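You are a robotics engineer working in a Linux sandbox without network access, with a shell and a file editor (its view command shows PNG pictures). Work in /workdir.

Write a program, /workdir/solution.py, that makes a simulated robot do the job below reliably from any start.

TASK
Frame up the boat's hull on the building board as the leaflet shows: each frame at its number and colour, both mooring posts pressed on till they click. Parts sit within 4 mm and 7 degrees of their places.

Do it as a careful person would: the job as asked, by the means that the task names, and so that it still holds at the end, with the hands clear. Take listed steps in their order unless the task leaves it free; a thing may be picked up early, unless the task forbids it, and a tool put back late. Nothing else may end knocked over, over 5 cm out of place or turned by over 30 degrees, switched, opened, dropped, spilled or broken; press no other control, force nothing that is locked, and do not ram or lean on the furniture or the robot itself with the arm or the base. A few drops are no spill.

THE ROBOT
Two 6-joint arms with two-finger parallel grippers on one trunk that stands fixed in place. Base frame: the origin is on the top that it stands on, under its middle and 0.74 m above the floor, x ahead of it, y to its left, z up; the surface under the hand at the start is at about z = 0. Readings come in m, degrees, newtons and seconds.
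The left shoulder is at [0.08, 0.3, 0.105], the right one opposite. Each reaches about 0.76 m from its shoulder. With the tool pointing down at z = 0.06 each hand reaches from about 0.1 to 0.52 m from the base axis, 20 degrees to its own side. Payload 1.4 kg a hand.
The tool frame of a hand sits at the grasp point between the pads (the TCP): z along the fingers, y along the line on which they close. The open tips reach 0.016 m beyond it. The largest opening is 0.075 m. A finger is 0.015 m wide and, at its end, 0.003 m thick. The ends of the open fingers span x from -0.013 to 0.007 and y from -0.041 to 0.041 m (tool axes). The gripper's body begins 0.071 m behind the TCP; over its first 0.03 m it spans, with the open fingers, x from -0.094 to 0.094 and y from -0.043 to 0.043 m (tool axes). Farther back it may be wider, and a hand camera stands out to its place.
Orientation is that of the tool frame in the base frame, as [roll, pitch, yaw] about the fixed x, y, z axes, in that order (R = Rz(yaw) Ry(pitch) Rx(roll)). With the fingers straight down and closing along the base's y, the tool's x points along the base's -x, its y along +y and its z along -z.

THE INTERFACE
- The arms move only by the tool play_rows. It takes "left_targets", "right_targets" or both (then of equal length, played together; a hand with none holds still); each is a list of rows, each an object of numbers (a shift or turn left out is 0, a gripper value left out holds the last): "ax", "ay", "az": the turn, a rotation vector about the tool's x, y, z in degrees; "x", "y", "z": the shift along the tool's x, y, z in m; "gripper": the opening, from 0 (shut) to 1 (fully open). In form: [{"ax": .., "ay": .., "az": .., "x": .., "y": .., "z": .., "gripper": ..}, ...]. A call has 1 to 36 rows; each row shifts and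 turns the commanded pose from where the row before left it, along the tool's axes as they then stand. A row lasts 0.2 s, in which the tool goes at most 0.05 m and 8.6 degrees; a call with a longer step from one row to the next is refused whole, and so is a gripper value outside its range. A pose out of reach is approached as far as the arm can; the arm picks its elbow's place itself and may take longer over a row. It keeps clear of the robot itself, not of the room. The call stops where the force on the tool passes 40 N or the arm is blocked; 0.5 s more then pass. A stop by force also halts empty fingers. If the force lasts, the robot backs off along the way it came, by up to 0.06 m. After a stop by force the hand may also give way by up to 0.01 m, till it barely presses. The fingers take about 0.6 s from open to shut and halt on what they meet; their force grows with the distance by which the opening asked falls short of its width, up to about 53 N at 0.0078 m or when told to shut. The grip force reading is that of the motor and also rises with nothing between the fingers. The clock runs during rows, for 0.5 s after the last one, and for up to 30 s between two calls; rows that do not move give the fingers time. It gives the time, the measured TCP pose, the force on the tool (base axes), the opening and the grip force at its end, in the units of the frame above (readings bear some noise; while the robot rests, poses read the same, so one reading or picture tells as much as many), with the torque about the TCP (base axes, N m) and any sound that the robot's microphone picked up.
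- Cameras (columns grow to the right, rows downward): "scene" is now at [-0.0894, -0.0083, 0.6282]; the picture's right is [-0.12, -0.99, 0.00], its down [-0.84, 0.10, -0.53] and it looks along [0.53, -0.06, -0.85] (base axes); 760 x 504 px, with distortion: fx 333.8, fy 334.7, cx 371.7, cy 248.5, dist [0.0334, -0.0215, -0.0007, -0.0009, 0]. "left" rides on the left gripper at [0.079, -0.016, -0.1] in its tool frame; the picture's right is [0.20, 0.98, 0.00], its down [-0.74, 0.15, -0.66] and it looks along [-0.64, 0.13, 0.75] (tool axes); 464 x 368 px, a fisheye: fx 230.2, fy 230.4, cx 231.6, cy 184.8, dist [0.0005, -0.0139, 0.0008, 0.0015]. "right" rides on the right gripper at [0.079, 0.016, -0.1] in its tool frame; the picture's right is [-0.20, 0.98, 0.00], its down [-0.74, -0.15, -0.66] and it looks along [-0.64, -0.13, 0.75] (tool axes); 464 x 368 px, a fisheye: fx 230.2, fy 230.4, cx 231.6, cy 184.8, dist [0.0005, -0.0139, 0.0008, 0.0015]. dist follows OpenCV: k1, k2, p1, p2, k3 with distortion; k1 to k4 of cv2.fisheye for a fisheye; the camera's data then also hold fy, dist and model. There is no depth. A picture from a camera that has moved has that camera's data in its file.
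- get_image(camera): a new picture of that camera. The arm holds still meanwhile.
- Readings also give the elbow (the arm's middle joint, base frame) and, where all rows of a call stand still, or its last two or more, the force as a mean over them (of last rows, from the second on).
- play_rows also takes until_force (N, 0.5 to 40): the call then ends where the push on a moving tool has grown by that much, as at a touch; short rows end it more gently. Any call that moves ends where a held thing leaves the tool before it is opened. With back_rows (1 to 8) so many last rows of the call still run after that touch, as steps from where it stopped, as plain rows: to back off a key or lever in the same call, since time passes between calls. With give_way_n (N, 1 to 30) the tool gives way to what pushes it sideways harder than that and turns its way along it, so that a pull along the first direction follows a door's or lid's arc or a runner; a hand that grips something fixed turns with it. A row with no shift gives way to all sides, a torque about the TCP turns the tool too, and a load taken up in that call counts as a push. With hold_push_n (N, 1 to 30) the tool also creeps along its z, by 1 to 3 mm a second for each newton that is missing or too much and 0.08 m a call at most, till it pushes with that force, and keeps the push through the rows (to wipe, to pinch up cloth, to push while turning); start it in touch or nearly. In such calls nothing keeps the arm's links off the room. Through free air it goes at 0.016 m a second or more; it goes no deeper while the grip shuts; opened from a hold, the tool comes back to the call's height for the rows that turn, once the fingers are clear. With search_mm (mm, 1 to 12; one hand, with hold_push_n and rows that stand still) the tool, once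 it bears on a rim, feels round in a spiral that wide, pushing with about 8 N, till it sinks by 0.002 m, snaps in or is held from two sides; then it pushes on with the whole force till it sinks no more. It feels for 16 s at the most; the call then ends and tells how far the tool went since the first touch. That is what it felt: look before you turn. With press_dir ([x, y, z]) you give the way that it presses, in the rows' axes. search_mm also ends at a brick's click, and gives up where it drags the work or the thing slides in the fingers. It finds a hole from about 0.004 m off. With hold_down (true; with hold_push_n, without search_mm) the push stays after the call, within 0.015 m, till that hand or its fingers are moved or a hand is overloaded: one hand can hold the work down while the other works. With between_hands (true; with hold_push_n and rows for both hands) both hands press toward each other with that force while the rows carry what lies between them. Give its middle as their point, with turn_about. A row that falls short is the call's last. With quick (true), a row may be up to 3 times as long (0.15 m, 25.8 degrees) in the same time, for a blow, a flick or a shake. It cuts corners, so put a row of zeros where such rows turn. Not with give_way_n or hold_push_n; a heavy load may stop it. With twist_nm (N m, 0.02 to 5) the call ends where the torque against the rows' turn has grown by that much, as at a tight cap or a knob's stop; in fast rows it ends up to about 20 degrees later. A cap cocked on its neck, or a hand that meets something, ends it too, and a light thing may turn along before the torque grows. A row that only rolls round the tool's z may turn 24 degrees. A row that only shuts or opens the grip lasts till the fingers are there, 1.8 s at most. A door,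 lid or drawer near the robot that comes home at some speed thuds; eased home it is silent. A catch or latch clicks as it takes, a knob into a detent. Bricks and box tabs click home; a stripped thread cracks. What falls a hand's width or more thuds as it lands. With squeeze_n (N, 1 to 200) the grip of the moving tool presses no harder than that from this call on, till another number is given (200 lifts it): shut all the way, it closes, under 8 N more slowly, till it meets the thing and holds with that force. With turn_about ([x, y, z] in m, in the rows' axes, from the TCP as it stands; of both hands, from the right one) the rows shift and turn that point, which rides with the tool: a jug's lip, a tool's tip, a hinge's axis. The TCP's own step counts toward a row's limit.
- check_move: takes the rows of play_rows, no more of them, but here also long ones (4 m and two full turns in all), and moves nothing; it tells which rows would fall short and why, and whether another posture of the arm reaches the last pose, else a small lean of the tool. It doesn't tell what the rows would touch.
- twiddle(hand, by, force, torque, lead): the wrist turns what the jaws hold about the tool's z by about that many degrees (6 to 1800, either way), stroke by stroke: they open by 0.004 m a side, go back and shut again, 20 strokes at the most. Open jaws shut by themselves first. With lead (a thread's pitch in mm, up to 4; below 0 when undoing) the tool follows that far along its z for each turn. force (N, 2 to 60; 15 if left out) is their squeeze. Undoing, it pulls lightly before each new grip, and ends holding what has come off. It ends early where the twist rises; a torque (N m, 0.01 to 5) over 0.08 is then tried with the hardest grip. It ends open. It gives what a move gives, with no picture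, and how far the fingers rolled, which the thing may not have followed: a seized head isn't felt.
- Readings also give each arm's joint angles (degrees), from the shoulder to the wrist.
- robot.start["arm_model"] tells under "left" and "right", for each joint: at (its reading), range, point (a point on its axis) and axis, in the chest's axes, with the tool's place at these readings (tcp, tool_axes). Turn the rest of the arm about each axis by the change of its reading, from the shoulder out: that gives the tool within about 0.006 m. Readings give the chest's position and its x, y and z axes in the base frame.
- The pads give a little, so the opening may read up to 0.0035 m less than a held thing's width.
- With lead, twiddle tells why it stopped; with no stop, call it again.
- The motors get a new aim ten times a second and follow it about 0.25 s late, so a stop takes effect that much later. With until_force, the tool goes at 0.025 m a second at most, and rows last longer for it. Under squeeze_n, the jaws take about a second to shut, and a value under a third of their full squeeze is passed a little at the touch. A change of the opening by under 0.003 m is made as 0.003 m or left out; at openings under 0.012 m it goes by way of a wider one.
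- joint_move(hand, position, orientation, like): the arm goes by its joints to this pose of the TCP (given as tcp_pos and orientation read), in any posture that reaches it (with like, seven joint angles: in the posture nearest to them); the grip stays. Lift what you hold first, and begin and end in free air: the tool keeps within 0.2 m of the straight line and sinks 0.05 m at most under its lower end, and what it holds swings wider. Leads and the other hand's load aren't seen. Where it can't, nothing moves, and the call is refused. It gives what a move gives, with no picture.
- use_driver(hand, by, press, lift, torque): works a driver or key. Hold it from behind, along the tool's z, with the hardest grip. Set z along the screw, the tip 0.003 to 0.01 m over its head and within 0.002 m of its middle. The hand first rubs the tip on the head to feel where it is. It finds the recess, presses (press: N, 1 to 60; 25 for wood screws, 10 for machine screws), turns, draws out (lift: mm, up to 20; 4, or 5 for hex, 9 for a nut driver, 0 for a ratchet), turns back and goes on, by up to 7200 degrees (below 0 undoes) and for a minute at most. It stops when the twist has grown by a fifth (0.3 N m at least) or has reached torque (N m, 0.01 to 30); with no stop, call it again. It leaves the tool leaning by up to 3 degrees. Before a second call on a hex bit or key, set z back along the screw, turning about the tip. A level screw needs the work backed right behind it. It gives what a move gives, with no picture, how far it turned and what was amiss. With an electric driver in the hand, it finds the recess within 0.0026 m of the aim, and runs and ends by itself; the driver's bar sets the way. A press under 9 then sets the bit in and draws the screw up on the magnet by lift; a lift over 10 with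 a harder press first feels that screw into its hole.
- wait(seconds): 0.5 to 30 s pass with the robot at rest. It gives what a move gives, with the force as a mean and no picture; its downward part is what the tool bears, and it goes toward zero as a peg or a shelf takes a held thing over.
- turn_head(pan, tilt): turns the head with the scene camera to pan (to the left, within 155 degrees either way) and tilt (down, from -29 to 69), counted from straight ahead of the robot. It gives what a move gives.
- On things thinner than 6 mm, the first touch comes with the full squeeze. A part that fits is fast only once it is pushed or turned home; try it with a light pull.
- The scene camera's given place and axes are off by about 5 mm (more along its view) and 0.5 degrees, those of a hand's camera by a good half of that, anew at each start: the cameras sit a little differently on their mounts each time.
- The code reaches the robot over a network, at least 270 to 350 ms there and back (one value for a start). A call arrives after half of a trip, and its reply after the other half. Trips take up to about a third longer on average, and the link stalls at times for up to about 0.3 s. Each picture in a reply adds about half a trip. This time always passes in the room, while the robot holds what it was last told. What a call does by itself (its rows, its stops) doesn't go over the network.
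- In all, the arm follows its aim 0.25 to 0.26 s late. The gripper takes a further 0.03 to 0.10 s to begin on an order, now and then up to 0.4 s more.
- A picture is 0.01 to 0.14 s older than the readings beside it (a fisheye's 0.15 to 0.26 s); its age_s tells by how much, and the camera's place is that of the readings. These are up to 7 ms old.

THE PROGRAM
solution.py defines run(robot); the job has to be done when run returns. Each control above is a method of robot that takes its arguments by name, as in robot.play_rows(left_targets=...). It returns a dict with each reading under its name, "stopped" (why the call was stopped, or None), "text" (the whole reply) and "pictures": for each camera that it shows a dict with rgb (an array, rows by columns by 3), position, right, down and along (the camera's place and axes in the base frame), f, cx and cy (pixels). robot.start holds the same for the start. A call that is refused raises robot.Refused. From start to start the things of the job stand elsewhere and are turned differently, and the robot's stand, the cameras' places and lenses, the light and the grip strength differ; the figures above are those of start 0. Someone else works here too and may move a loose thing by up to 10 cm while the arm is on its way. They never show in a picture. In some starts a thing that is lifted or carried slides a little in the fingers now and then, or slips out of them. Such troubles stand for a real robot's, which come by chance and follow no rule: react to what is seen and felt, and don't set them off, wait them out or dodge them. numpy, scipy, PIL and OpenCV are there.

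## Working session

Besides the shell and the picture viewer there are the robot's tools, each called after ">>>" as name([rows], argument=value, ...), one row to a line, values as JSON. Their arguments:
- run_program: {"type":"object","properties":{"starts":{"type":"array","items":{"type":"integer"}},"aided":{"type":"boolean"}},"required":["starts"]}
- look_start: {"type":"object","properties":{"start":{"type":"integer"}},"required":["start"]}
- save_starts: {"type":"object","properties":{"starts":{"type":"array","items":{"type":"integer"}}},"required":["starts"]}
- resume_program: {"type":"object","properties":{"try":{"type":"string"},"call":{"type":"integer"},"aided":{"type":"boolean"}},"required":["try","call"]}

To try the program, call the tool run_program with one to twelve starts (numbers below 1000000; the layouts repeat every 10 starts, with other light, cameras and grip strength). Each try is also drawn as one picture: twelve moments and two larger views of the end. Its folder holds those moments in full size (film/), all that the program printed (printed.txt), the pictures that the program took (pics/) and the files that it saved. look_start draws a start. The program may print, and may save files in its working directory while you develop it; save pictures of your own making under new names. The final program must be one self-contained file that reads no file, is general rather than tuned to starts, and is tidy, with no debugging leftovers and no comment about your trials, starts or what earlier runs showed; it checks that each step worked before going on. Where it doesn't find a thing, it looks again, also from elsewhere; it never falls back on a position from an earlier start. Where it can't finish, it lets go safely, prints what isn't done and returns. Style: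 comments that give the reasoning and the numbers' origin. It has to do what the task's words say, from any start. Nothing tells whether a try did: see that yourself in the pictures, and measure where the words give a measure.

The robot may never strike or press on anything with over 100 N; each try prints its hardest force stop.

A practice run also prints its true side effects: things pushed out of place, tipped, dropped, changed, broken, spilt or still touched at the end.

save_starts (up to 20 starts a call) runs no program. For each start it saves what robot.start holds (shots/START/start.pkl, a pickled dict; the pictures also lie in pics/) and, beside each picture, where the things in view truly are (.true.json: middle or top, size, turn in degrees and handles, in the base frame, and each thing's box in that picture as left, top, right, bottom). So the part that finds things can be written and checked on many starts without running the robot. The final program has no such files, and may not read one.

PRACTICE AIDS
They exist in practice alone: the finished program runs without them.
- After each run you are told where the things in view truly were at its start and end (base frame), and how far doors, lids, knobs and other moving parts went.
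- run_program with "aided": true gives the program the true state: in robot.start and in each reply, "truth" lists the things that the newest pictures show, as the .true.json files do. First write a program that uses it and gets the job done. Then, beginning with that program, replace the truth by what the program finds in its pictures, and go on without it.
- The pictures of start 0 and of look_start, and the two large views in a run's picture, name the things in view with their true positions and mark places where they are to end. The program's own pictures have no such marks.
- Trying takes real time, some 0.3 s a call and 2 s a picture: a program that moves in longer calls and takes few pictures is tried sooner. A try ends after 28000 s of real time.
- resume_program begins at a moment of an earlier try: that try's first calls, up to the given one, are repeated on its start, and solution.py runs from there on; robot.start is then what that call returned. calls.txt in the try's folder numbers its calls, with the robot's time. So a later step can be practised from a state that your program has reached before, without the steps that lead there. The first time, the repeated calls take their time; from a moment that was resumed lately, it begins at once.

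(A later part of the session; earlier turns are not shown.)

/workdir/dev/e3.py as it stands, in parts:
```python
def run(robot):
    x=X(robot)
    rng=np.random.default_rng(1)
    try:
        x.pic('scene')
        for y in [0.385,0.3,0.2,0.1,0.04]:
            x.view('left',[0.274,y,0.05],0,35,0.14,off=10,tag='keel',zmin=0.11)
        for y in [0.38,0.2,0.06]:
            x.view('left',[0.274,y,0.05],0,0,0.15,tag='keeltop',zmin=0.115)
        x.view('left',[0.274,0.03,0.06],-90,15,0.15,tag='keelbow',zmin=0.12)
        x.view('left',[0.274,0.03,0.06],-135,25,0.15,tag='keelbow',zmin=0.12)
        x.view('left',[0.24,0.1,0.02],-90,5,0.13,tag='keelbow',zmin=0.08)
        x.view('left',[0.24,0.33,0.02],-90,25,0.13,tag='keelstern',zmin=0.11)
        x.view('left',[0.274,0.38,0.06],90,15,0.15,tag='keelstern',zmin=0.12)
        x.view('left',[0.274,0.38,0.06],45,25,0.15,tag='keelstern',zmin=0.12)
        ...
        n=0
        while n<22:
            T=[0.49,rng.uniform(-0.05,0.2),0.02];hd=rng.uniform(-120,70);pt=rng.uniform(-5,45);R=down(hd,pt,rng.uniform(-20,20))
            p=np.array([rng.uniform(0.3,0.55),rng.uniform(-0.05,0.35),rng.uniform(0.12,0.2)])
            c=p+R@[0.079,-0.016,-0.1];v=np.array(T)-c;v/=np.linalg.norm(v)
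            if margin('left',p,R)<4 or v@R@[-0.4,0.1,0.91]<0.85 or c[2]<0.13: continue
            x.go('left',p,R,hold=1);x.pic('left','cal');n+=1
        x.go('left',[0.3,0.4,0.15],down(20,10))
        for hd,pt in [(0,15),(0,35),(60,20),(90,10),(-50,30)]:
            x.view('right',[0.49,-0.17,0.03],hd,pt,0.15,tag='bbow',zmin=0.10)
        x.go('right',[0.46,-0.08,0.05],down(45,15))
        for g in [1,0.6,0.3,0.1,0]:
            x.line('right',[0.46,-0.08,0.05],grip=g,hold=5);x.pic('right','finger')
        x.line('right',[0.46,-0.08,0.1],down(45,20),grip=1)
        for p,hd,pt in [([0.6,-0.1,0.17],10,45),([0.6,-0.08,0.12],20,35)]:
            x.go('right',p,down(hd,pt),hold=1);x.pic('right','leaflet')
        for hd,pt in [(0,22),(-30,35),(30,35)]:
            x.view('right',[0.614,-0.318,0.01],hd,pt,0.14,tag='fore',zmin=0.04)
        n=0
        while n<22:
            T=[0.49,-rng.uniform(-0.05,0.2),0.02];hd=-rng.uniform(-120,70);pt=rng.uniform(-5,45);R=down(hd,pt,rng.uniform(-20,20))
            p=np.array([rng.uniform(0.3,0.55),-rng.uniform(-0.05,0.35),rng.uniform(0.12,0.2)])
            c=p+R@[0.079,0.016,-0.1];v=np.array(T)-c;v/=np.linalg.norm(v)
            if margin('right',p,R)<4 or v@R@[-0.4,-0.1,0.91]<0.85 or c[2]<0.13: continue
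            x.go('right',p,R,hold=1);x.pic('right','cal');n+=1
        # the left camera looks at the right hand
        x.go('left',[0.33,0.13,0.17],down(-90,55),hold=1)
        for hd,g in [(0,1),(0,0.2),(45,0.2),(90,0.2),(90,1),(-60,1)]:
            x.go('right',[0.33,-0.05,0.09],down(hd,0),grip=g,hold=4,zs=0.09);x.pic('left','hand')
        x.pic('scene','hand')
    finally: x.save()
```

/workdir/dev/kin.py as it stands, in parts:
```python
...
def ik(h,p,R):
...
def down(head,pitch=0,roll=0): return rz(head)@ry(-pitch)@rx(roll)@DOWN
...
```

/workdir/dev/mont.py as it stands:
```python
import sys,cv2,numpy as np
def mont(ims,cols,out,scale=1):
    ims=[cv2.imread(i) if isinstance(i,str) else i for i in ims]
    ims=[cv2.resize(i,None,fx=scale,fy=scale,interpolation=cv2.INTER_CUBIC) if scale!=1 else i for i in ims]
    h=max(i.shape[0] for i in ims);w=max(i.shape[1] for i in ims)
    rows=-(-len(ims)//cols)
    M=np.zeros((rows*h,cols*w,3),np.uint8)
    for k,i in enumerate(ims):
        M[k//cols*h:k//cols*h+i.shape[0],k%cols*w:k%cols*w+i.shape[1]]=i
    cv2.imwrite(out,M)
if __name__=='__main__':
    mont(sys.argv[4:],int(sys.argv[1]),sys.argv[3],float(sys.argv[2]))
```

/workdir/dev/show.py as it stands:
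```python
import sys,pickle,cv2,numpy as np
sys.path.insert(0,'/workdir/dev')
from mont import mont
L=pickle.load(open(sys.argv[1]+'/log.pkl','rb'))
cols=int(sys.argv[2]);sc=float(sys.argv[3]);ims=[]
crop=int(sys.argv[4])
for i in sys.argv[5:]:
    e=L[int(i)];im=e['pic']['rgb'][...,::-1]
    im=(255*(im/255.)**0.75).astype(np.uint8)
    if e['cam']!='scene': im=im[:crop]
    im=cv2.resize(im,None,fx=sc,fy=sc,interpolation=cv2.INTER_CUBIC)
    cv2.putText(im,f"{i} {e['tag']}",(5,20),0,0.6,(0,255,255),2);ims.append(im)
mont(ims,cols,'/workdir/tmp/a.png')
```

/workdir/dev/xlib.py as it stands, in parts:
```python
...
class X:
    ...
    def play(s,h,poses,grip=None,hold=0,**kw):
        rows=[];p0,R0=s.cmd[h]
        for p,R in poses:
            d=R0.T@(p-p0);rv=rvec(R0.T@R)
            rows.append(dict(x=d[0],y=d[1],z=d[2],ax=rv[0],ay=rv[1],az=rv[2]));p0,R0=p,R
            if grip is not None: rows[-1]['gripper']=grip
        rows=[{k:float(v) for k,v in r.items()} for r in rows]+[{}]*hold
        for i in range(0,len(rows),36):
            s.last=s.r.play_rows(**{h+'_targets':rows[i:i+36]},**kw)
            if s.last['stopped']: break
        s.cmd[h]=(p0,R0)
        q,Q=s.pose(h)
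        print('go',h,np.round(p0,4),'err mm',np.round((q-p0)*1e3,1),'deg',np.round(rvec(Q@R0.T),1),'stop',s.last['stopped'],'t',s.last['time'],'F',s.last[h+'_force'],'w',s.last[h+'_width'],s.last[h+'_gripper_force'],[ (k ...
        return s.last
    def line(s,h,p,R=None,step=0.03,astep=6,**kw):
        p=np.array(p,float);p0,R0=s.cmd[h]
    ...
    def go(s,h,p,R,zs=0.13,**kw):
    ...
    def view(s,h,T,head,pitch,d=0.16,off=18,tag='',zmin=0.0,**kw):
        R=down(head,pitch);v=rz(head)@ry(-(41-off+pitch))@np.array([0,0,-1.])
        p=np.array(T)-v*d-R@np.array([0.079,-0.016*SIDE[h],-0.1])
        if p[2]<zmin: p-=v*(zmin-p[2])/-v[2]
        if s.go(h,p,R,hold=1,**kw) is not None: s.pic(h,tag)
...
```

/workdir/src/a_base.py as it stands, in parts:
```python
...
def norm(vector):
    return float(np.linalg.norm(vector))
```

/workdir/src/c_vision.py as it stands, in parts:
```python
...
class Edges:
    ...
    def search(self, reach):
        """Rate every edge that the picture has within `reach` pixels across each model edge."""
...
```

>>> run_program(starts=[14], aided=true)

```text
start 14: the program ran to its end; ended at 337 s after 197 calls; force stops 0; side effects: none; picture: runs/005_start14/film.png
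truly, at the start (base frame, m): plywood keel middle [0.274, 0.208, 0.049], turned -90.0 degrees; hull frame middle [0.182, -0.176, 0.04], turned -96.0 degrees; hull frame middle [0.228, -0.181, 0.04], turned -96.0 degrees; hull frame middle [0.274, -0.186, 0.04], turned -96.0 degrees; hull frame middle [0.32, -0.191, 0.04], turned -96.0 degrees; hull frame middle [0.278, -0.333, 0.04], turned -87.0 degrees; hull frame middle [0.324, -0.331, 0.04], turned -87.0 degrees; hull frame middle [0.369, -0.329, 0.04], turned -87.0 degrees; hull frame middle [0.415, -0.326, 0.04], turned -87.0 degrees; motor bed middle [0.3, -0.508, 0.016], turned -77.0 degrees; servo bed middle [0.356, -0.45, 0.016], turned -111.0 degrees; ballast saddle middle [0.515, -0.454, 0.012], turned -84.0 degrees; deck stringer middle [0.195, 0.211, 0.023], turned -90.0 degrees; deck stringer middle [0.235, 0.205, 0.023], turned -90.0 degrees; pointed foredeck middle [0.614, -0.318, 0.008], turned -91.0 degrees; rounded afterdeck middle [0.493, 0.331, 0.008], turned -125.0 degrees
truly, at the end (base frame, m): plywood keel middle [0.274, 0.208, 0.049], turned -90.0 degrees; hull frame middle [0.182, -0.176, 0.04], turned -96.0 degrees; hull frame middle [0.228, -0.181, 0.04], turned -96.0 degrees; hull frame middle [0.274, -0.186, 0.04], turned -96.0 degrees; hull frame middle [0.32, -0.191, 0.04], turned -96.0 degrees; hull frame middle [0.278, -0.333, 0.04], turned -87.0 degrees; hull frame middle [0.324, -0.331, 0.04], turned -87.0 degrees; hull frame middle [0.369, -0.329, 0.04], turned -87.0 degrees; hull frame middle [0.415, -0.326, 0.04], turned -87.0 degrees; motor bed middle [0.3, -0.508, 0.016], turned -77.0 degrees; deck stringer middle [0.195, 0.211, 0.023], turned -90.0 degrees; deck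 stringer middle [0.235, 0.205, 0.023], turned -90.0 degrees; pointed foredeck middle [0.614, -0.318, 0.008], turned -91.0 degrees; rounded afterdeck middle [0.493, 0.331, 0.008], turned -125.0 degrees; mooring post middle [0.509, 0.439, 0.011], turned 179.0 degrees; mooring post middle [0.397, 0.413, 0.011], turned -177.0 degrees
ight [ 0.3886 -0.1167  0.1495] err mm [-2.5  0.6 -2.2] deg [ 0.2  0.8 -0.5] stop None t 278.2 F [0.5, 0.2, 0.3] w 0.075 0.1 []
pic 80 right cal
go right [ 0.4401 -0.2717  0.1723] err mm [ 1.2 -2.   0.4] deg [-0.5 -0.3 -0.8] stop None t 283.3 F [-3.3, 0.7, -1.4] w 0.075 0.0 []
pic 81 right cal
go right [ 0.3116 -0.0427  0.1646] err mm [-2.4  0.6 -2.4] deg [0.6 0.4 1.1] stop None t 286.3 F [-1.9, -2.9, -0.8] w 0.075 0.1 []
pic 82 right cal
go right [ 0.3929 -0.1224  0.1962] err mm [-2.1 -3.5 -2.2] deg [-1.2  0.5  0.2] stop None t 289.0 F [1.5, 1.4, 2.5] w 0.075 0.0 []
pic 83 right cal
go right [ 0.5134 -0.01    0.1282] err mm [ 0.7 -0.3  1.5] deg [-0.1 -0.9  0.5] stop None t 292.4 F [-4.3, -2.1, -1.7] w 0.075 0.1 []
pic 84 right cal
go right [0.3448 0.0352 0.1815] err mm [-6.  -1.3 -3.6] deg [-0.7  0.9  0.9] stop None t 295.1 F [1.8, 3.0, 0.6] w 0.075 0.0 []
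pic 85 right cal
go right [ 0.5329 -0.2658  0.136 ] err mm [ 0.3 -0.4  0.8] deg [-0.1 -0.9 -0.8] stop None t 299.3 F [-3.6, -0.8, -1.7] w 0.075 0.0 []
pic 86 right cal
go right [ 0.5166 -0.0819  0.1617] err mm [-0.5 -1.8  1.1] deg [ 0.2 -0.5 -0.7] stop None t 302.1 F [-4.1, -2.0, -2.6] w 0.075 0.0 []
pic 87 right cal
go right [ 0.3802 -0.1348  0.1482] err mm [-3.1 -1.7 -1.4] deg [-0.3  0.6  0.9] stop None t 305.6 F [0.9, 0.1, 0.1] w 0.075 0.0 []
pic 88 right cal
go right [ 0.4115 -0.1208  0.1321] err mm [-1.5 -2.6 -3. ] deg [-1.1  0.1  0.2] stop None t 308.2 F [2.0, 0.6, 0.5] w 0.075 0.1 []
pic 89 right cal
go left [0.33 0.13 0.17] err mm [ 33.6 175.4 201.7] deg [  3.8 -63.   61.8] stop None t 313.3 F [-0.4, -0.1, -0.9] w 0.0745 0.0 []
go right [ 0.33 -0.05  0.09] err mm [-1.3 -0.3 -0.1] deg [ 0.4 -0.1  0.7] stop None t 316.9 F [-2.2, -3.2, -1.3] w 0.075 0.1 []
pic 90 left hand
go right [ 0.33 -0.05  0.09] err mm [-1.2 -0.1  0. ] deg [ 0.5 -0.2  0.7] stop None t 319.5 F [-0.4, -0.8, 0.3] w 0.0145 0.0 []
pic 91 left hand
go right [ 0.33 -0.05  0.09] err mm [-0.7  0.7 -0.6] deg [ 0.5 -0.2 -0.5] stop None t 323.0 F [-0.4, -2.1, 0.3] w 0.0145 0.1 []
pic 92 left hand
go right [ 0.33 -0.05  0.09] err mm [-2.  -1.7 -2.3] deg [-0.3  0.6 -0.6] stop None t 326.4 F [2.4, 3.3, 0.9] w 0.0145 0.2 []
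pic 93 left hand
go right [ 0.33 -0.05  0.09] err mm [-2.3 -0.9 -2. ] deg [-0.3  0.5 -0.5] stop None t 329.1 F [-0.7, -0.3, -0.7] w 0.0745 0.0 []
pic 94 left hand
go right [ 0.33 -0.05  0.09] err mm [-3.7 -1.2 -1.2] deg [-0.2  0.6  0.5] stop None t 335.5 F [3.5, 2.3, 0.3] w 0.0745 0.0 []
pic 95 left hand
pic 96 scene hand
```

```bash
cd /workdir; python3 - <<'EOF'
import re,pickle
for l in open('runs/005_start14/printed.txt'):
    if l.startswith('UNRE'): print(l.strip())
    m=re.search(r'err mm \[(.*?)\]',l)
    if m and max(abs(float(a)) for a in m[1].split())>7: print(l.strip())
L=pickle.load(open('runs/005_start14/log.pkl','rb'))
print(' '.join(f"{i}:{e['tag']}" for i,e in enumerate(L)))
print(L[90]['read']['left_joint angles'],L[90]['read']['left_tcp_pos'])
print([t for t in L[20]['truth'] if 'post' in t['name']])
import sys;sys.path.insert(0,'dev');from kin import *
print(ik('left',[0.33,0.13,0.17],down(-90,55)),ik('left',[0.3,0.4,0.15],down(20,10)))
EOF
python3 dev/show.py runs/005_start14 3 1.15 368 26 28 30 31 32 66 67 90 96
```

```text
go left [0.1791 0.316  0.11  ] err mm [ 2.5 52.6 19.7] deg [ 7.1 -5.4 -1.1] stop None t 5.2 F [0.0, 0.4, 1.4] w 0.075 0.0 []
go left [0.1791 0.216  0.11  ] err mm [  2.4 152.6  19.6] deg [ 7.  -5.4 -1. ] stop None t 6.7 F [0.2, 0.3, 1.2] w 0.075 0.1 []
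go left [0.1791 0.116  0.11  ] err mm [  1.8 244.4  33.1] deg [ 2.4 -8.3 -0.4] stop None t 8.4 F [0.2, 0.6, -1.5] w 0.075 0.0 []
go left [0.1791 0.056  0.11  ] err mm [  1.3 299.4  37.4] deg [ 1.5 -8.5 -0.7] stop None t 9.8 F [-0.6, 1.2, -1.5] w 0.075 0.0 []
go left [0.283 0.396 0.115] err mm [ 10.7 252.   74.3] deg [  6.5 -14.1  -0.1] stop None t 13.3 F [-2.4, -3.7, -2.1] w 0.075 0.1 []
go left [0.283 0.216 0.115] err mm [ 10.1 249.4  54.2] deg [  4.6 -13.5  -1.1] stop None t 15.9 F [1.9, 1.6, 1.4] w 0.075 0.2 []
go left [0.283 0.076 0.115] err mm [  8.8 249.7  41.5] deg [  5.2 -13.1  -1.3] stop None t 18.4 F [0.3, 0.4, 2.1] w 0.075 0.0 []
go left [0.29   0.0342 0.12  ] err mm [  7.  251.3  39.6] deg [  5.3 -13.1  -0.1] stop None t 22.7 F [0.6, 0.8, 1.4] w 0.075 0.0 []
go left [0.2969 0.0302 0.12  ] err mm [  6.  255.3  51.3] deg [  7.7 -17.4  14.4] stop None t 25.1 F [-1.6, -1.0, -1.2] w 0.075 0.1 []
go left [0.256  0.0938 0.08  ] err mm [ -0.3 246.4  47.7] deg [  7.2 -16.2  13. ] stop None t 28.4 F [1.0, 0.6, 0.1] w 0.075 0.1 []
UNREACHABLE left [0.256      0.37967082 0.11      ] [  29.31880899   -6.62961008  113.97651506   85.51529121  -21.62218187
go left [0.258  0.3758 0.12  ] err mm [-78.4 229.1  70.7] deg [  7.2 -17.1  13.1] stop None t 35.3 F [-2.1, -2.3, -2.6] w 0.075 0.0 []
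go left [0.2511 0.3798 0.12  ] err mm [-79.6 228.1  69.7] deg [  6.6 -17.4  14.2] stop None t 38.3 F [-0.1, -1.9, 0.2] w 0.075 0.0 []
go left [0.4878 0.3541 0.045 ] err mm [-68.6 297.6 145.5] deg [  8.  -17.9  13.3] stop None t 41.8 F [-1.0, -0.7, 0.8] w 0.075 0.1 []
go left [0.5125 0.347  0.045 ] err mm [-109.7  292.   226.6] deg [  0.7 -35.6  63.2] stop None t 43.9 F [-0.5, -0.6, 0.6] w 0.075 0.1 []
go left [0.5005 0.347  0.045 ] err mm [-106.2  276.   218.3] deg [  0.6 -33.8  62.3] stop None t 47.1 F [-0.9, 0.1, -0.4] w 0.075 0.0 []
go left [0.5135 0.3274 0.045 ] err mm [-95.5 300.7 231.8] deg [  0.5 -34.9  62.8] stop None t 51.4 F [-2.0, -1.1, -1.4] w 0.075 0.0 []
go left [0.4028 0.4296 0.045 ] err mm [-107.4  152.7  148.4] deg [  0.5 -33.4  62.4] stop None t 57.2 F [-1.0, -1.1, -0.8] w 0.075 0.0 []
go left [0.4317 0.426  0.045 ] err mm [-123.5  177.8  165.4] deg [  0.5 -34.6  62.9] stop None t 61.5 F [-1.9, -2.2, -0.5] w 0.075 0.0 []
go left [0.4096 0.4269 0.045 ] err mm [-110.5  158.1  152.2] deg [  0.5 -33.3  62.3] stop None t 65.4 F [0.4, -0.7, 0.4] w 0.075 0.0 []
go left [0.4936 0.186  0.08  ] err mm [-23.5 348.1 293.4] deg [  3.3 -45.4  63.6] stop None t 68.7 F [0.8, 0.2, 0.6] w 0.075 0.2 []
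go left [0.4735 0.186  0.08  ] err mm [-13.7 328.8 274.8] deg [  3.6 -43.5  64. ] stop None t 71.3 F [-1.4, -1.1, -2.3] w 0.075 0.1 []
go left [0.5035 0.1785 0.08  ] err mm [-28.3 357.9 300.5] deg [  3.  -45.3  64.5] stop None t 75.2 F [-2.7, -0.8, -2.6] w 0.075 0.1 []
go left [0.506  0.1706 0.08  ] err mm [-39.2 352.6 328.9] deg [  3.7 -50.2  66.1] stop None t 77.7 F [-0.2, -0.9, -0.4] w 0.075 0.1 []
go left [0.471  0.1723 0.08  ] err mm [-33.4 303.9 322.3] deg [  5.1 -52.2  61.2] stop None t 83.6 F [1.8, -1.1, 1.9] w 0.075 0.2 []
go left [0.46 0.08 0.05] err mm [ 38.2 337.2 395. ] deg [  5.  -60.4  61.5] stop None t 88.4 F [-0.4, -0.4, 0.8] w 0.075 0.0 []
go left [0.46 0.08 0.05] err mm [ 38.9 337.1 393. ] deg [  5.2 -59.9  61.3] stop None t 90.4 F [-0.9, -0.9, -0.6] w 0.075 0.0 []
go left [0.46 0.08 0.05] err mm [ 39.2 337.2 391.6] deg [  5.1 -59.7  61.2] stop None t 93.0 F [0.2, -0.4, 0.0] w 0.0449 0.1 []
go left [0.46 0.08 0.05] err mm [ 39.9 336.4 391.6] deg [  5.2 -59.6  61.2] stop None t 95.6 F [-0.5, 0.0, -0.4] w 0.0231 0.0 []
go left [0.46 0.08 0.05] err mm [ 39.7 336.1 391.6] deg [  5.1 -59.6  61.1] stop None t 98.3 F [-1.2, -0.5, 0.2] w 0.008 0.0 []
go left [0.46 0.08 0.05] err mm [ 39.4 336.9 391.8] deg [  5.2 -59.6  61.2] stop None t 100.7 F [-0.9, 0.2, 0.1] w 0.0 40.1 []
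go left [0.46 0.08 0.1 ] err mm [  5.  309.3 359.5] deg [  5.6 -57.2  60.5] stop None t 102.3 F [1.2, 0.8, 3.0] w 0.0745 0.1 []
go left [0.6  0.17 0.17] err mm [-234.3  327.6  399.5] deg [  6.5 -57.8  61.1] stop None t 104.8 F [1.3, 1.2, 2.4] w 0.0745 0.0 []
go left [0.6  0.12 0.13] err mm [-171.4  371.6  444.6] deg [  5.4 -59.8  61.5] stop None t 107.0 F [-1.0, -0.1, -4.1] w 0.0745 0.1 []
go left [0.4277 0.2512 0.1318] err mm [-115.4  192.6  258.1] deg [  5.4 -57.9  61.6] stop None t 109.9 F [0.1, -0.5, 2.4] w 0.0745 0.1 []
go left [ 0.4474 -0.0402  0.1739] err mm [ 58.9 319.  372.8] deg [  5.5 -58.9  60.3] stop None t 113.1 F [-1.4, 0.6, -0.8] w 0.0745 0.2 []
go left [0.3941 0.1184 0.1732] err mm [ -8.7 209.1 271.9] deg [  5.4 -58.8  60.4] stop None t 116.1 F [-0.7, 0.2, -1.8] w 0.0745 0.0 []
go left [0.3913 0.1294 0.1494] err mm [ -1.2 215.7 275.6] deg [  5.  -58.6  60.5] stop None t 118.6 F [-0.9, 0.2, 1.4] w 0.0745 0.0 []
go left [0.3772 0.1082 0.1953] err mm [2.000e-01 1.932e+02 2.572e+02] deg [  5.3 -59.6  60.8] stop None t 120.4 F [-1.5, 1.6, -2.2] w 0.0745 0.0 []
go left [0.3714 0.2493 0.1554] err mm [-78.  143.3 208.9] deg [  6.1 -58.1  61.7] stop None t 125.3 F [0.4, -1.5, 1.6] w 0.0745 0.1 []
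go left [0.3115 0.0199 0.1353] err mm [164.3 221.  267.4] deg [  5.4 -59.2  60.6] stop None t 131.0 F [0.7, -0.8, 1.1] w 0.0745 0.1 []
go left [ 0.305  -0.0173  0.1373] err mm [188.5 244.8 281.3] deg [  2.3 -65.9  61.6] stop None t 132.7 F [-1.2, 0.0, -0.1] w 0.0745 0.0 []
go left [0.3054 0.2805 0.1249] err mm [-20.  113.  142.5] deg [  3.5 -63.   61.5] stop None t 136.4 F [1.2, -0.4, 1.5] w 0.0745 0.1 []
go left [ 0.306  -0.0238  0.1972] err mm [148.7 217.  242.5] deg [  3.6 -63.8  60.3] stop None t 139.8 F [-1.0, 1.6, -1.0] w 0.0745 0.0 []
go left [0.3668 0.0633 0.186 ] err mm [ 35.5 221.2 258.5] deg [  2.7 -64.2  61.6] stop None t 143.5 F [0.3, -0.7, -0.4] w 0.0745 0.0 []
go left [0.3445 0.2008 0.1357] err mm [ -8.7 171.5 201.6] deg [  3.9 -63.1  62.1] stop None t 145.9 F [-0.1, 0.9, 1.0] w 0.0745 0.1 []
go left [0.4353 0.0353 0.1823] err mm [ -9.1 280.6 320.4] deg [  3.9 -63.5  60.5] stop None t 149.8 F [0.6, -0.2, 1.3] w 0.0745 0.0 []
go left [0.3251 0.1406 0.1712] err mm [ 28.9 165.8 196.1] deg [  4.  -63.3  61.5] stop None t 152.3 F [0.7, -0.1, 1.6] w 0.0745 0.2 []
go left [0.3771 0.1554 0.1409] err mm [ -8.8 207.9 247.3] deg [  2.7 -64.2  60.4] stop None t 154.6 F [-0.1, 0.4, -2.2] w 0.0745 0.1 []
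go left [0.326  0.1075 0.131 ] err mm [ 80.  203.7 231.8] deg [  4.1 -63.2  61.4] stop None t 157.0 F [0.3, 0.1, 1.6] w 0.0745 0.0 []
go left [0.3393 0.2529 0.145 ] err mm [-45.7 136.9 174.4] deg [  3.  -64.6  61.5] stop None t 160.7 F [-0.5, 1.4, -1.2] w 0.0745 0.1 []
go left [0.3406 0.2381 0.1516] err mm [-42.2 141.8 174.6] deg [  4.5 -63.3  61.4] stop None t 164.3 F [0.2, -0.1, 1.0] w 0.0745 0.1 []
go left [0.3412 0.0744 0.1626] err mm [ 67.7 211.9 248.5] deg [  2.5 -64.4  61.7] stop None t 167.4 F [-0.4, 0.9, -2.5] w 0.0745 0.1 []
go left [0.3345 0.1197 0.1628] err mm [ 44.  184.7 219.7] deg [  2.9 -63.6  60.4] stop None t 170.8 F [-0.3, 2.6, -1.9] w 0.0745 0.1 []
go left [0.4717 0.0817 0.1686] err mm [-70.9 292.1 336.4] deg [  3.6 -64.1  61.7] stop None t 173.3 F [-1.1, -0.6, -1.8] w 0.0745 0.1 []
go left [0.5415 0.347  0.1234] err mm [-297.2  238.   291.3] deg [  2.9 -63.3  61.9] stop None t 177.3 F [0.5, -0.6, -1.1] w 0.0745 0.0 []
go left [0.3  0.4  0.15] err mm [-119.2   43.1   76.4] deg [  5.1 -64.   60.4] stop None t 182.0 F [0.4, 0.5, 0.8] w 0.0745 0.1 []
UNREACHABLE right [ 0.506      -0.17533936  0.1       ] [17.3235306  49.45301476 38.50459472 89.03687271  9.54204097 72.42556269]
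UNREACHABLE right [ 0.6  -0.08  0.12] None
UNREACHABLE right [ 0.62571323 -0.334       0.04587048] None
go left [0.33 0.13 0.17] err mm [ 33.6 175.4 201.7] deg [  3.8 -63.   61.8] stop None t 313.3 F [-0.4, -0.1, -0.9] w 0.0745 0.0 []
0: 1:keel 2:keel 3:keel 4:keel 5:keel 6:keeltop 7:keeltop 8:keeltop 9:keelbow 10:keelbow 11:keelbow 12:keelstern 13:keelstern 14:after 15:after 16:after 17:after 18:post 19:post 20:post 21:bstern 22:bstern 23:bstern 24:bstern 25:bstern 26:finger 27:finger 28:finger 29:finger 30:finger 31:leaflet 32:leaflet 33:cal 34:cal 35:cal 36:cal 37:cal 38:cal 39:cal 40:cal 41:cal 42:cal 43:cal 44:cal 45:cal 46:cal 47:cal 48:cal 49:cal 50:cal 51:cal 52:cal 53:cal 54:cal 55:bbow 56:bbow 57:bbow 58:bbow 59:finger 60:finger 61:finger 62:finger 63:finger 64:leaflet 65:leaflet 66:fore 67:fore 68:cal 69:cal 70:cal 71:cal 72:cal 73:cal 74:cal 75:cal 76:cal 77:cal 78:cal 79:cal 80:cal 81:cal 82:cal 83:cal 84:cal 85:cal 86:cal 87:cal 88:cal 89:cal 90:hand 91:hand 92:hand 93:hand 94:hand 95:hand 96:hand
[2.4, -47.0, 0.0, 127.7, 5.1, 85.0, -47.9] [0.3633, 0.3055, 0.3725]
[]
[-12.32893643  -3.78390908 106.68466384  60.14049625 -53.15499949
 -69.14039064] [22.48193302 -2.02981331 99.99811044 72.04089452 -0.43085243 -2.44427296]
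```

View /workdir/tmp/a.png

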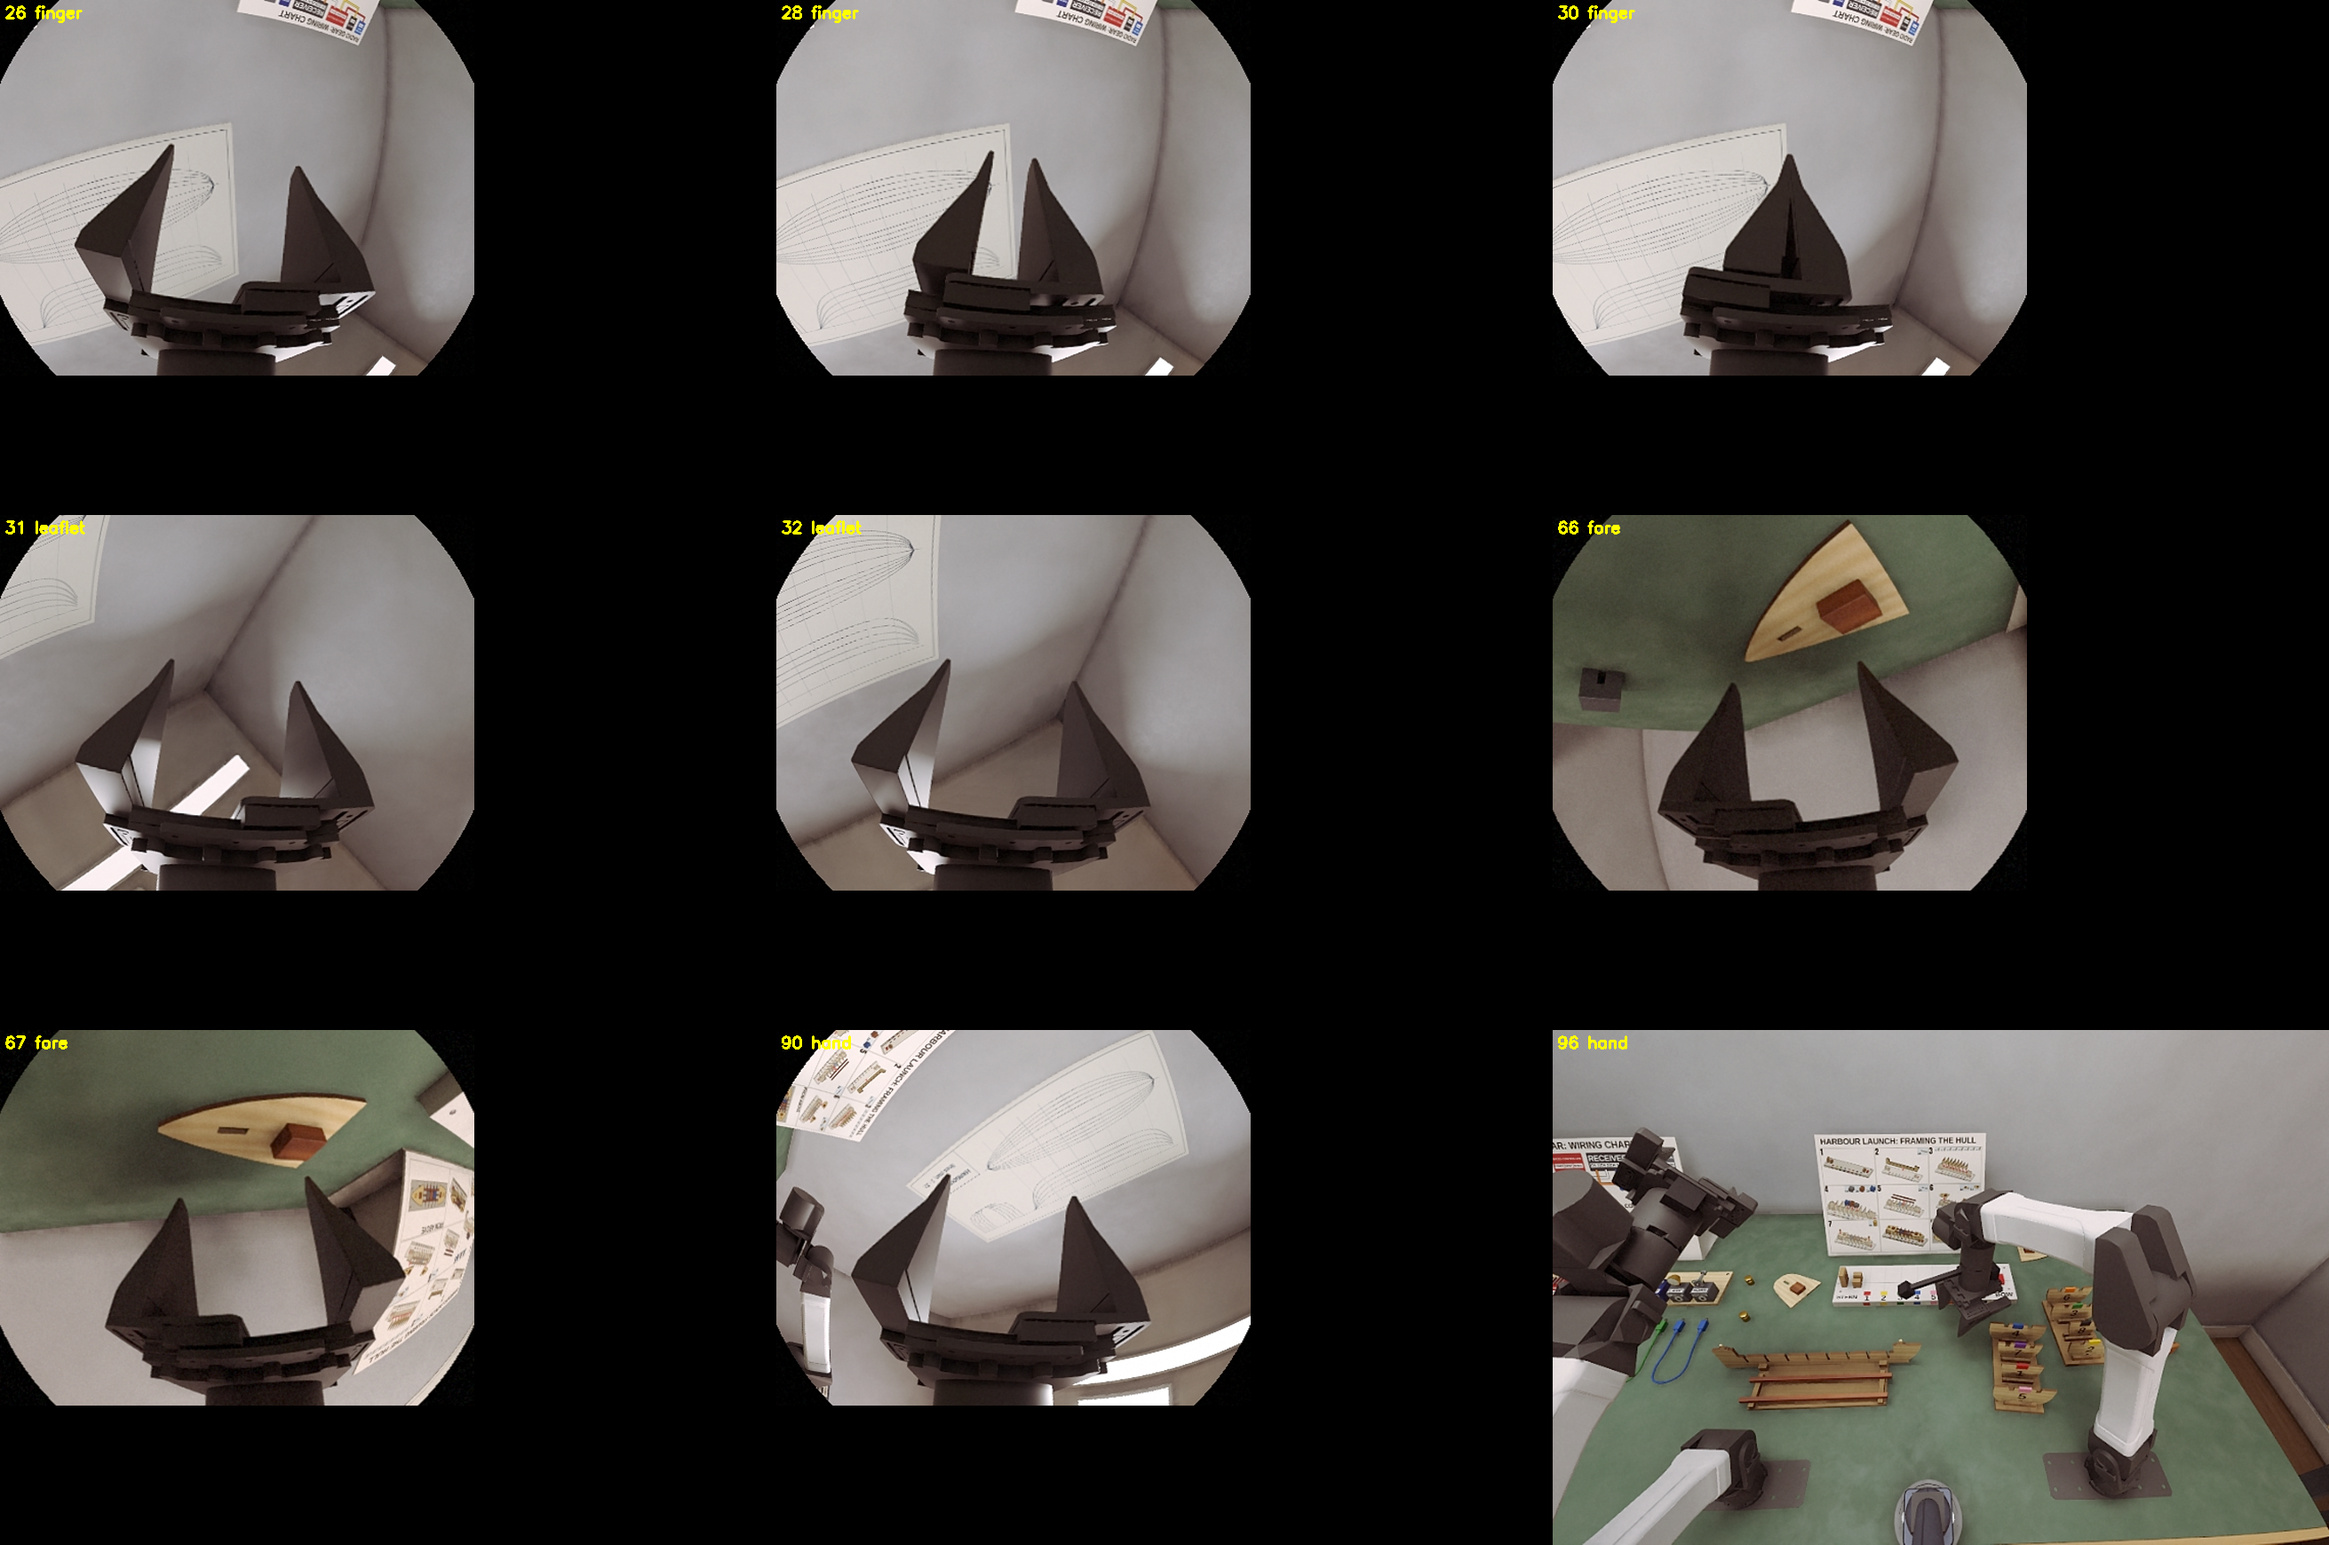

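```bash
cd /workdir; python3 - <<'EOF'
s=open('dev/xlib.py').read()
s=s.replace("""        return s.last
    def line""","""        if np.linalg.norm(q-p0)>0.012 or s.last['stopped']:
            print('DESYNC',[l for l in s.last['text'].split('\\n') if not l.startswith(('left_','right_','chest','head','time'))],s.last[h+'_joint angles']); s.cmd[h]=(q,Q)
        return s.last
    def line""")
open('dev/xlib.py','w').write(s)
s=open('dev/e3.py').read()
s=s.replace("for y in [0.385,0.3,0.2,0.1,0.04]:\n            x.view('left',[0.274,y,0.05],0,35,0.14,off=10,tag='keel',zmin=0.11)","for y in [0.385,0.3,0.2,0.1,0.04]:\n            x.view('left',[0.274,y,0.05],0,25,0.11,off=10,tag='keel',zmin=0.1 if y in(0.385,0.04) else 0.075)")
s=s.replace("        for hd,pt in [(0,15),(0,35),(60,20),(90,10),(-50,30)]:\n            x.view('right',[0.49,-0.17,0.03],hd,pt,0.15,tag='bbow',zmin=0.10)\n","        x.view('right',[0.49,-0.17,0.03],90,20,0.15,tag='bbow',zmin=0.10)\n")
a=s.index("        x.go('right',[0.46,-0.08,0.05]");b=s.index("        # the left camera")
s=s[:a]+s[b:]
open('dev/e3.py','w').write(s)
EOF
(sed '/^if __name__/,$d' dev/kin.py; cat dev/xlib.py dev/e3.py) > solution.py
```

```text
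(no output)
```

>>> run_program(starts=[14], aided=true)

```text
start 14: the program ran to its end; ended at 224 s after 128 calls; force stops 1, the hardest at 40 N; side effects: none; picture: runs/006_start14/film.png
truly, at the start (base frame, m): plywood keel middle [0.274, 0.208, 0.049], turned -90.0 degrees; hull frame middle [0.182, -0.176, 0.04], turned -96.0 degrees; hull frame middle [0.228, -0.181, 0.04], turned -96.0 degrees; hull frame middle [0.274, -0.186, 0.04], turned -96.0 degrees; hull frame middle [0.32, -0.191, 0.04], turned -96.0 degrees; hull frame middle [0.278, -0.333, 0.04], turned -87.0 degrees; hull frame middle [0.324, -0.331, 0.04], turned -87.0 degrees; hull frame middle [0.369, -0.329, 0.04], turned -87.0 degrees; hull frame middle [0.415, -0.326, 0.04], turned -87.0 degrees; motor bed middle [0.3, -0.508, 0.016], turned -77.0 degrees; servo bed middle [0.356, -0.45, 0.016], turned -111.0 degrees; ballast saddle middle [0.515, -0.454, 0.012], turned -84.0 degrees; deck stringer middle [0.195, 0.211, 0.023], turned -90.0 degrees; deck stringer middle [0.235, 0.205, 0.023], turned -90.0 degrees; pointed foredeck middle [0.614, -0.318, 0.008], turned -91.0 degrees; rounded afterdeck middle [0.493, 0.331, 0.008], turned -125.0 degrees
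truly, at the end (base frame, m): plywood keel middle [0.273, 0.212, 0.056], turned -90.0 degrees; hull frame middle [0.182, -0.176, 0.04], turned -96.0 degrees; hull frame middle [0.228, -0.181, 0.04], turned -96.0 degrees; hull frame middle [0.274, -0.186, 0.04], turned -96.0 degrees; hull frame middle [0.32, -0.191, 0.04], turned -96.0 degrees; hull frame middle [0.278, -0.333, 0.04], turned -87.0 degrees; hull frame middle [0.324, -0.331, 0.04], turned -87.0 degrees; hull frame middle [0.369, -0.329, 0.04], turned -87.0 degrees; hull frame middle [0.415, -0.326, 0.04], turned -87.0 degrees; motor bed middle [0.3, -0.508, 0.016], turned -77.0 degrees; servo bed middle [0.356, -0.45, 0.016], turned -111.0 degrees; ballast saddle middle [0.515, -0.454, 0.012], turned -84.0 degrees; deck stringer middle [0.195, 0.211, 0.023], turned -90.0 degrees; deck stringer middle [0.235, 0.205, 0.023], turned -90.0 degrees; pointed foredeck middle [0.614, -0.318, 0.008], turned -91.0 degrees; rounded afterdeck middle [0.493, 0.331, 0.008], turned -125.0 degrees
top None t 161.1 F [1.9, -1.6, 2.6] w 0.0745 0.0 []
pic 46 left cal
go left [0.3771 0.1554 0.1409] err mm [-2.6 -1.6 -0.3] deg [-0.5  0.5 -0.7] stop None t 163.3 F [-2.2, 2.1, -1.2] w 0.0745 0.0 []
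pic 47 left cal
go left [0.326  0.1075 0.131 ] err mm [-1.4  2.5 -2.3] deg [ 0.8  0.4 -0.2] stop None t 165.8 F [2.1, -1.7, 0.5] w 0.0745 0.2 []
pic 48 left cal
go left [0.3393 0.2529 0.145 ] err mm [-0.3 -2.2 -0.1] deg [-1.  -0.3  0.4] stop None t 169.5 F [-2.6, 0.9, -0.6] w 0.0745 0.0 []
pic 49 left cal
go left [0.3406 0.2381 0.1516] err mm [-2.  -0.1 -1.6] deg [0.7 0.3 0. ] stop None t 173.2 F [1.5, -0.5, 1.2] w 0.0745 0.1 []
pic 50 left cal
go left [0.3412 0.0744 0.1626] err mm [ 1.  -0.5  1.1] deg [ 0.1 -0.5  0.7] stop None t 176.2 F [-2.5, 0.5, -1.2] w 0.0745 0.0 []
pic 51 left cal
go left [0.3345 0.1197 0.1628] err mm [ 1.1 -3.2 -1.4] deg [-0.7  0.6 -0.4] stop None t 179.7 F [1.0, 0.1, -0.7] w 0.0745 0.1 []
pic 52 left cal
go left [0.4717 0.0817 0.1686] err mm [ 0.6 -1.2  1.5] deg [ 0.1 -0.9 -0.3] stop None t 182.2 F [-4.8, 1.7, -3.2] w 0.0745 0.0 []
pic 53 left cal
go left [0.5415 0.347  0.1234] err mm [-2.9  0.6 -0.3] deg [0.2 0.7 0.8] stop None t 186.2 F [-1.4, -0.9, -1.0] w 0.0745 0.1 []
pic 54 left cal
go left [0.3  0.4  0.15] err mm [ 1.8 -1.7 -0.9] deg [-0.2 -0.4 -1.3] stop None t 191.0 F [2.2, -0.1, 0.9] w 0.0745 0.1 []
go right [ 0.506  -0.1893  0.1   ] err mm [ 1.1 -2.2 -0.8] deg [-0.7 -0.2 -0.8] stop None t 194.8 F [-3.3, -1.0, -1.1] w 0.075 0.1 []
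pic 55 right bbow
go left [0.33 0.13 0.17] err mm [-1.2  0.5 -2.9] deg [0.5 0.8 0.7] stop None t 199.9 F [2.3, 0.6, 0.5] w 0.0745 0.2 []
go right [ 0.33 -0.05  0.09] err mm [-2.  -0.2 -0.6] deg [-0.2  0.6  0.5] stop None t 204.3 F [2.1, 1.2, 0.1] w 0.075 0.0 []
pic 56 left hand
go right [ 0.33 -0.05  0.09] err mm [-1.3  0.   0. ] deg [-0.1  0.5  0.4] stop None t 206.9 F [0.4, 0.2, -0.8] w 0.0153 0.1 []
pic 57 left hand
go right [ 0.33 -0.05  0.09] err mm [1.  1.3 0.6] deg [ 0.5 -0.2 -0.5] stop None t 210.4 F [-2.7, -2.2, -1.2] w 0.0153 0.0 []
pic 58 left hand
go right [ 0.33 -0.05  0.09] err mm [-0.5 -0.4 -0.8] deg [-0.3  0.7 -0.8] stop None t 213.8 F [1.7, 2.3, -0.3] w 0.0153 0.0 []
pic 59 left hand
go right [ 0.33 -0.05  0.09] err mm [-0.8 -0.4 -1. ] deg [-0.2  0.6 -0.5] stop None t 216.4 F [0.9, 1.0, -0.5] w 0.0745 0.0 []
pic 60 left hand
go right [ 0.33 -0.05  0.09] err mm [-1.9 -0.1 -0.7] deg [-0.3  0.7  0.5] stop None t 222.9 F [2.3, 0.8, 1.1] w 0.0745 0.1 []
pic 61 left hand
pic 62 scene hand
```

```bash
cd /workdir; grep -B1 -E "DESYNC|UNRE" runs/006_start14/printed.txt | cut -c1-600;  python3 - <<'EOF'
import pickle
L=pickle.load(open('runs/006_start14/log.pkl','rb'))
print(' '.join(f"{i}:{e['tag']}" for i,e in enumerate(L) if i<34))
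print([t for e in L[17:20] for t in e['truth'] if 'post' in t['name']][:2])
EOF
python3 dev/show.py runs/006_start14 3 1.15 290 1 5 10 11 30 31 56 59 61
```

```text
pic 11 left keelbow
UNREACHABLE left [0.256      0.37967082 0.11      ] [  29.31880899   -6.62961008  113.97651506   85.51529121  -21.62218187
--
go left [0.4096 0.4269 0.045 ] err mm [ 2.5  4.8 11.4] deg [ 2.6 -1.  -1.3] stop stopped in row 13 (left hand): the force on the tool passed its limit at 40 N (the readings are from after the stop); the commanded pose is now the measured one t 72.8 F [-0.5, -0.6, 5.7] w 0.075 0.1 []
DESYNC ["left joints allow a turn about the tool's z of: [120.0, -120.0]", 'stops so far: 1, the hardest at 40 N', 'stopped in row 13 (left hand): the force on the tool passed its limit at 40 N (the readings are from after the stop); the commanded pose is now the measured one'] [-19.9, -0.4, 0.0, 128.6, 9.9, 90.9, -2.2]
0: 1:keel 2:keel 3:keel 4:keel 5:keel 6:keeltop 7:keeltop 8:keeltop 9:keelbow 10:keelbow 11:keelbow 12:keelstern 13:keelstern 14:after 15:after 16:after 17:after 18:post 19:post 20:post 21:bstern 22:bstern 23:bstern 24:bstern 25:bstern 26:finger 27:finger 28:finger 29:finger 30:finger 31:leaflet 32:leaflet 33:cal
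[]
```

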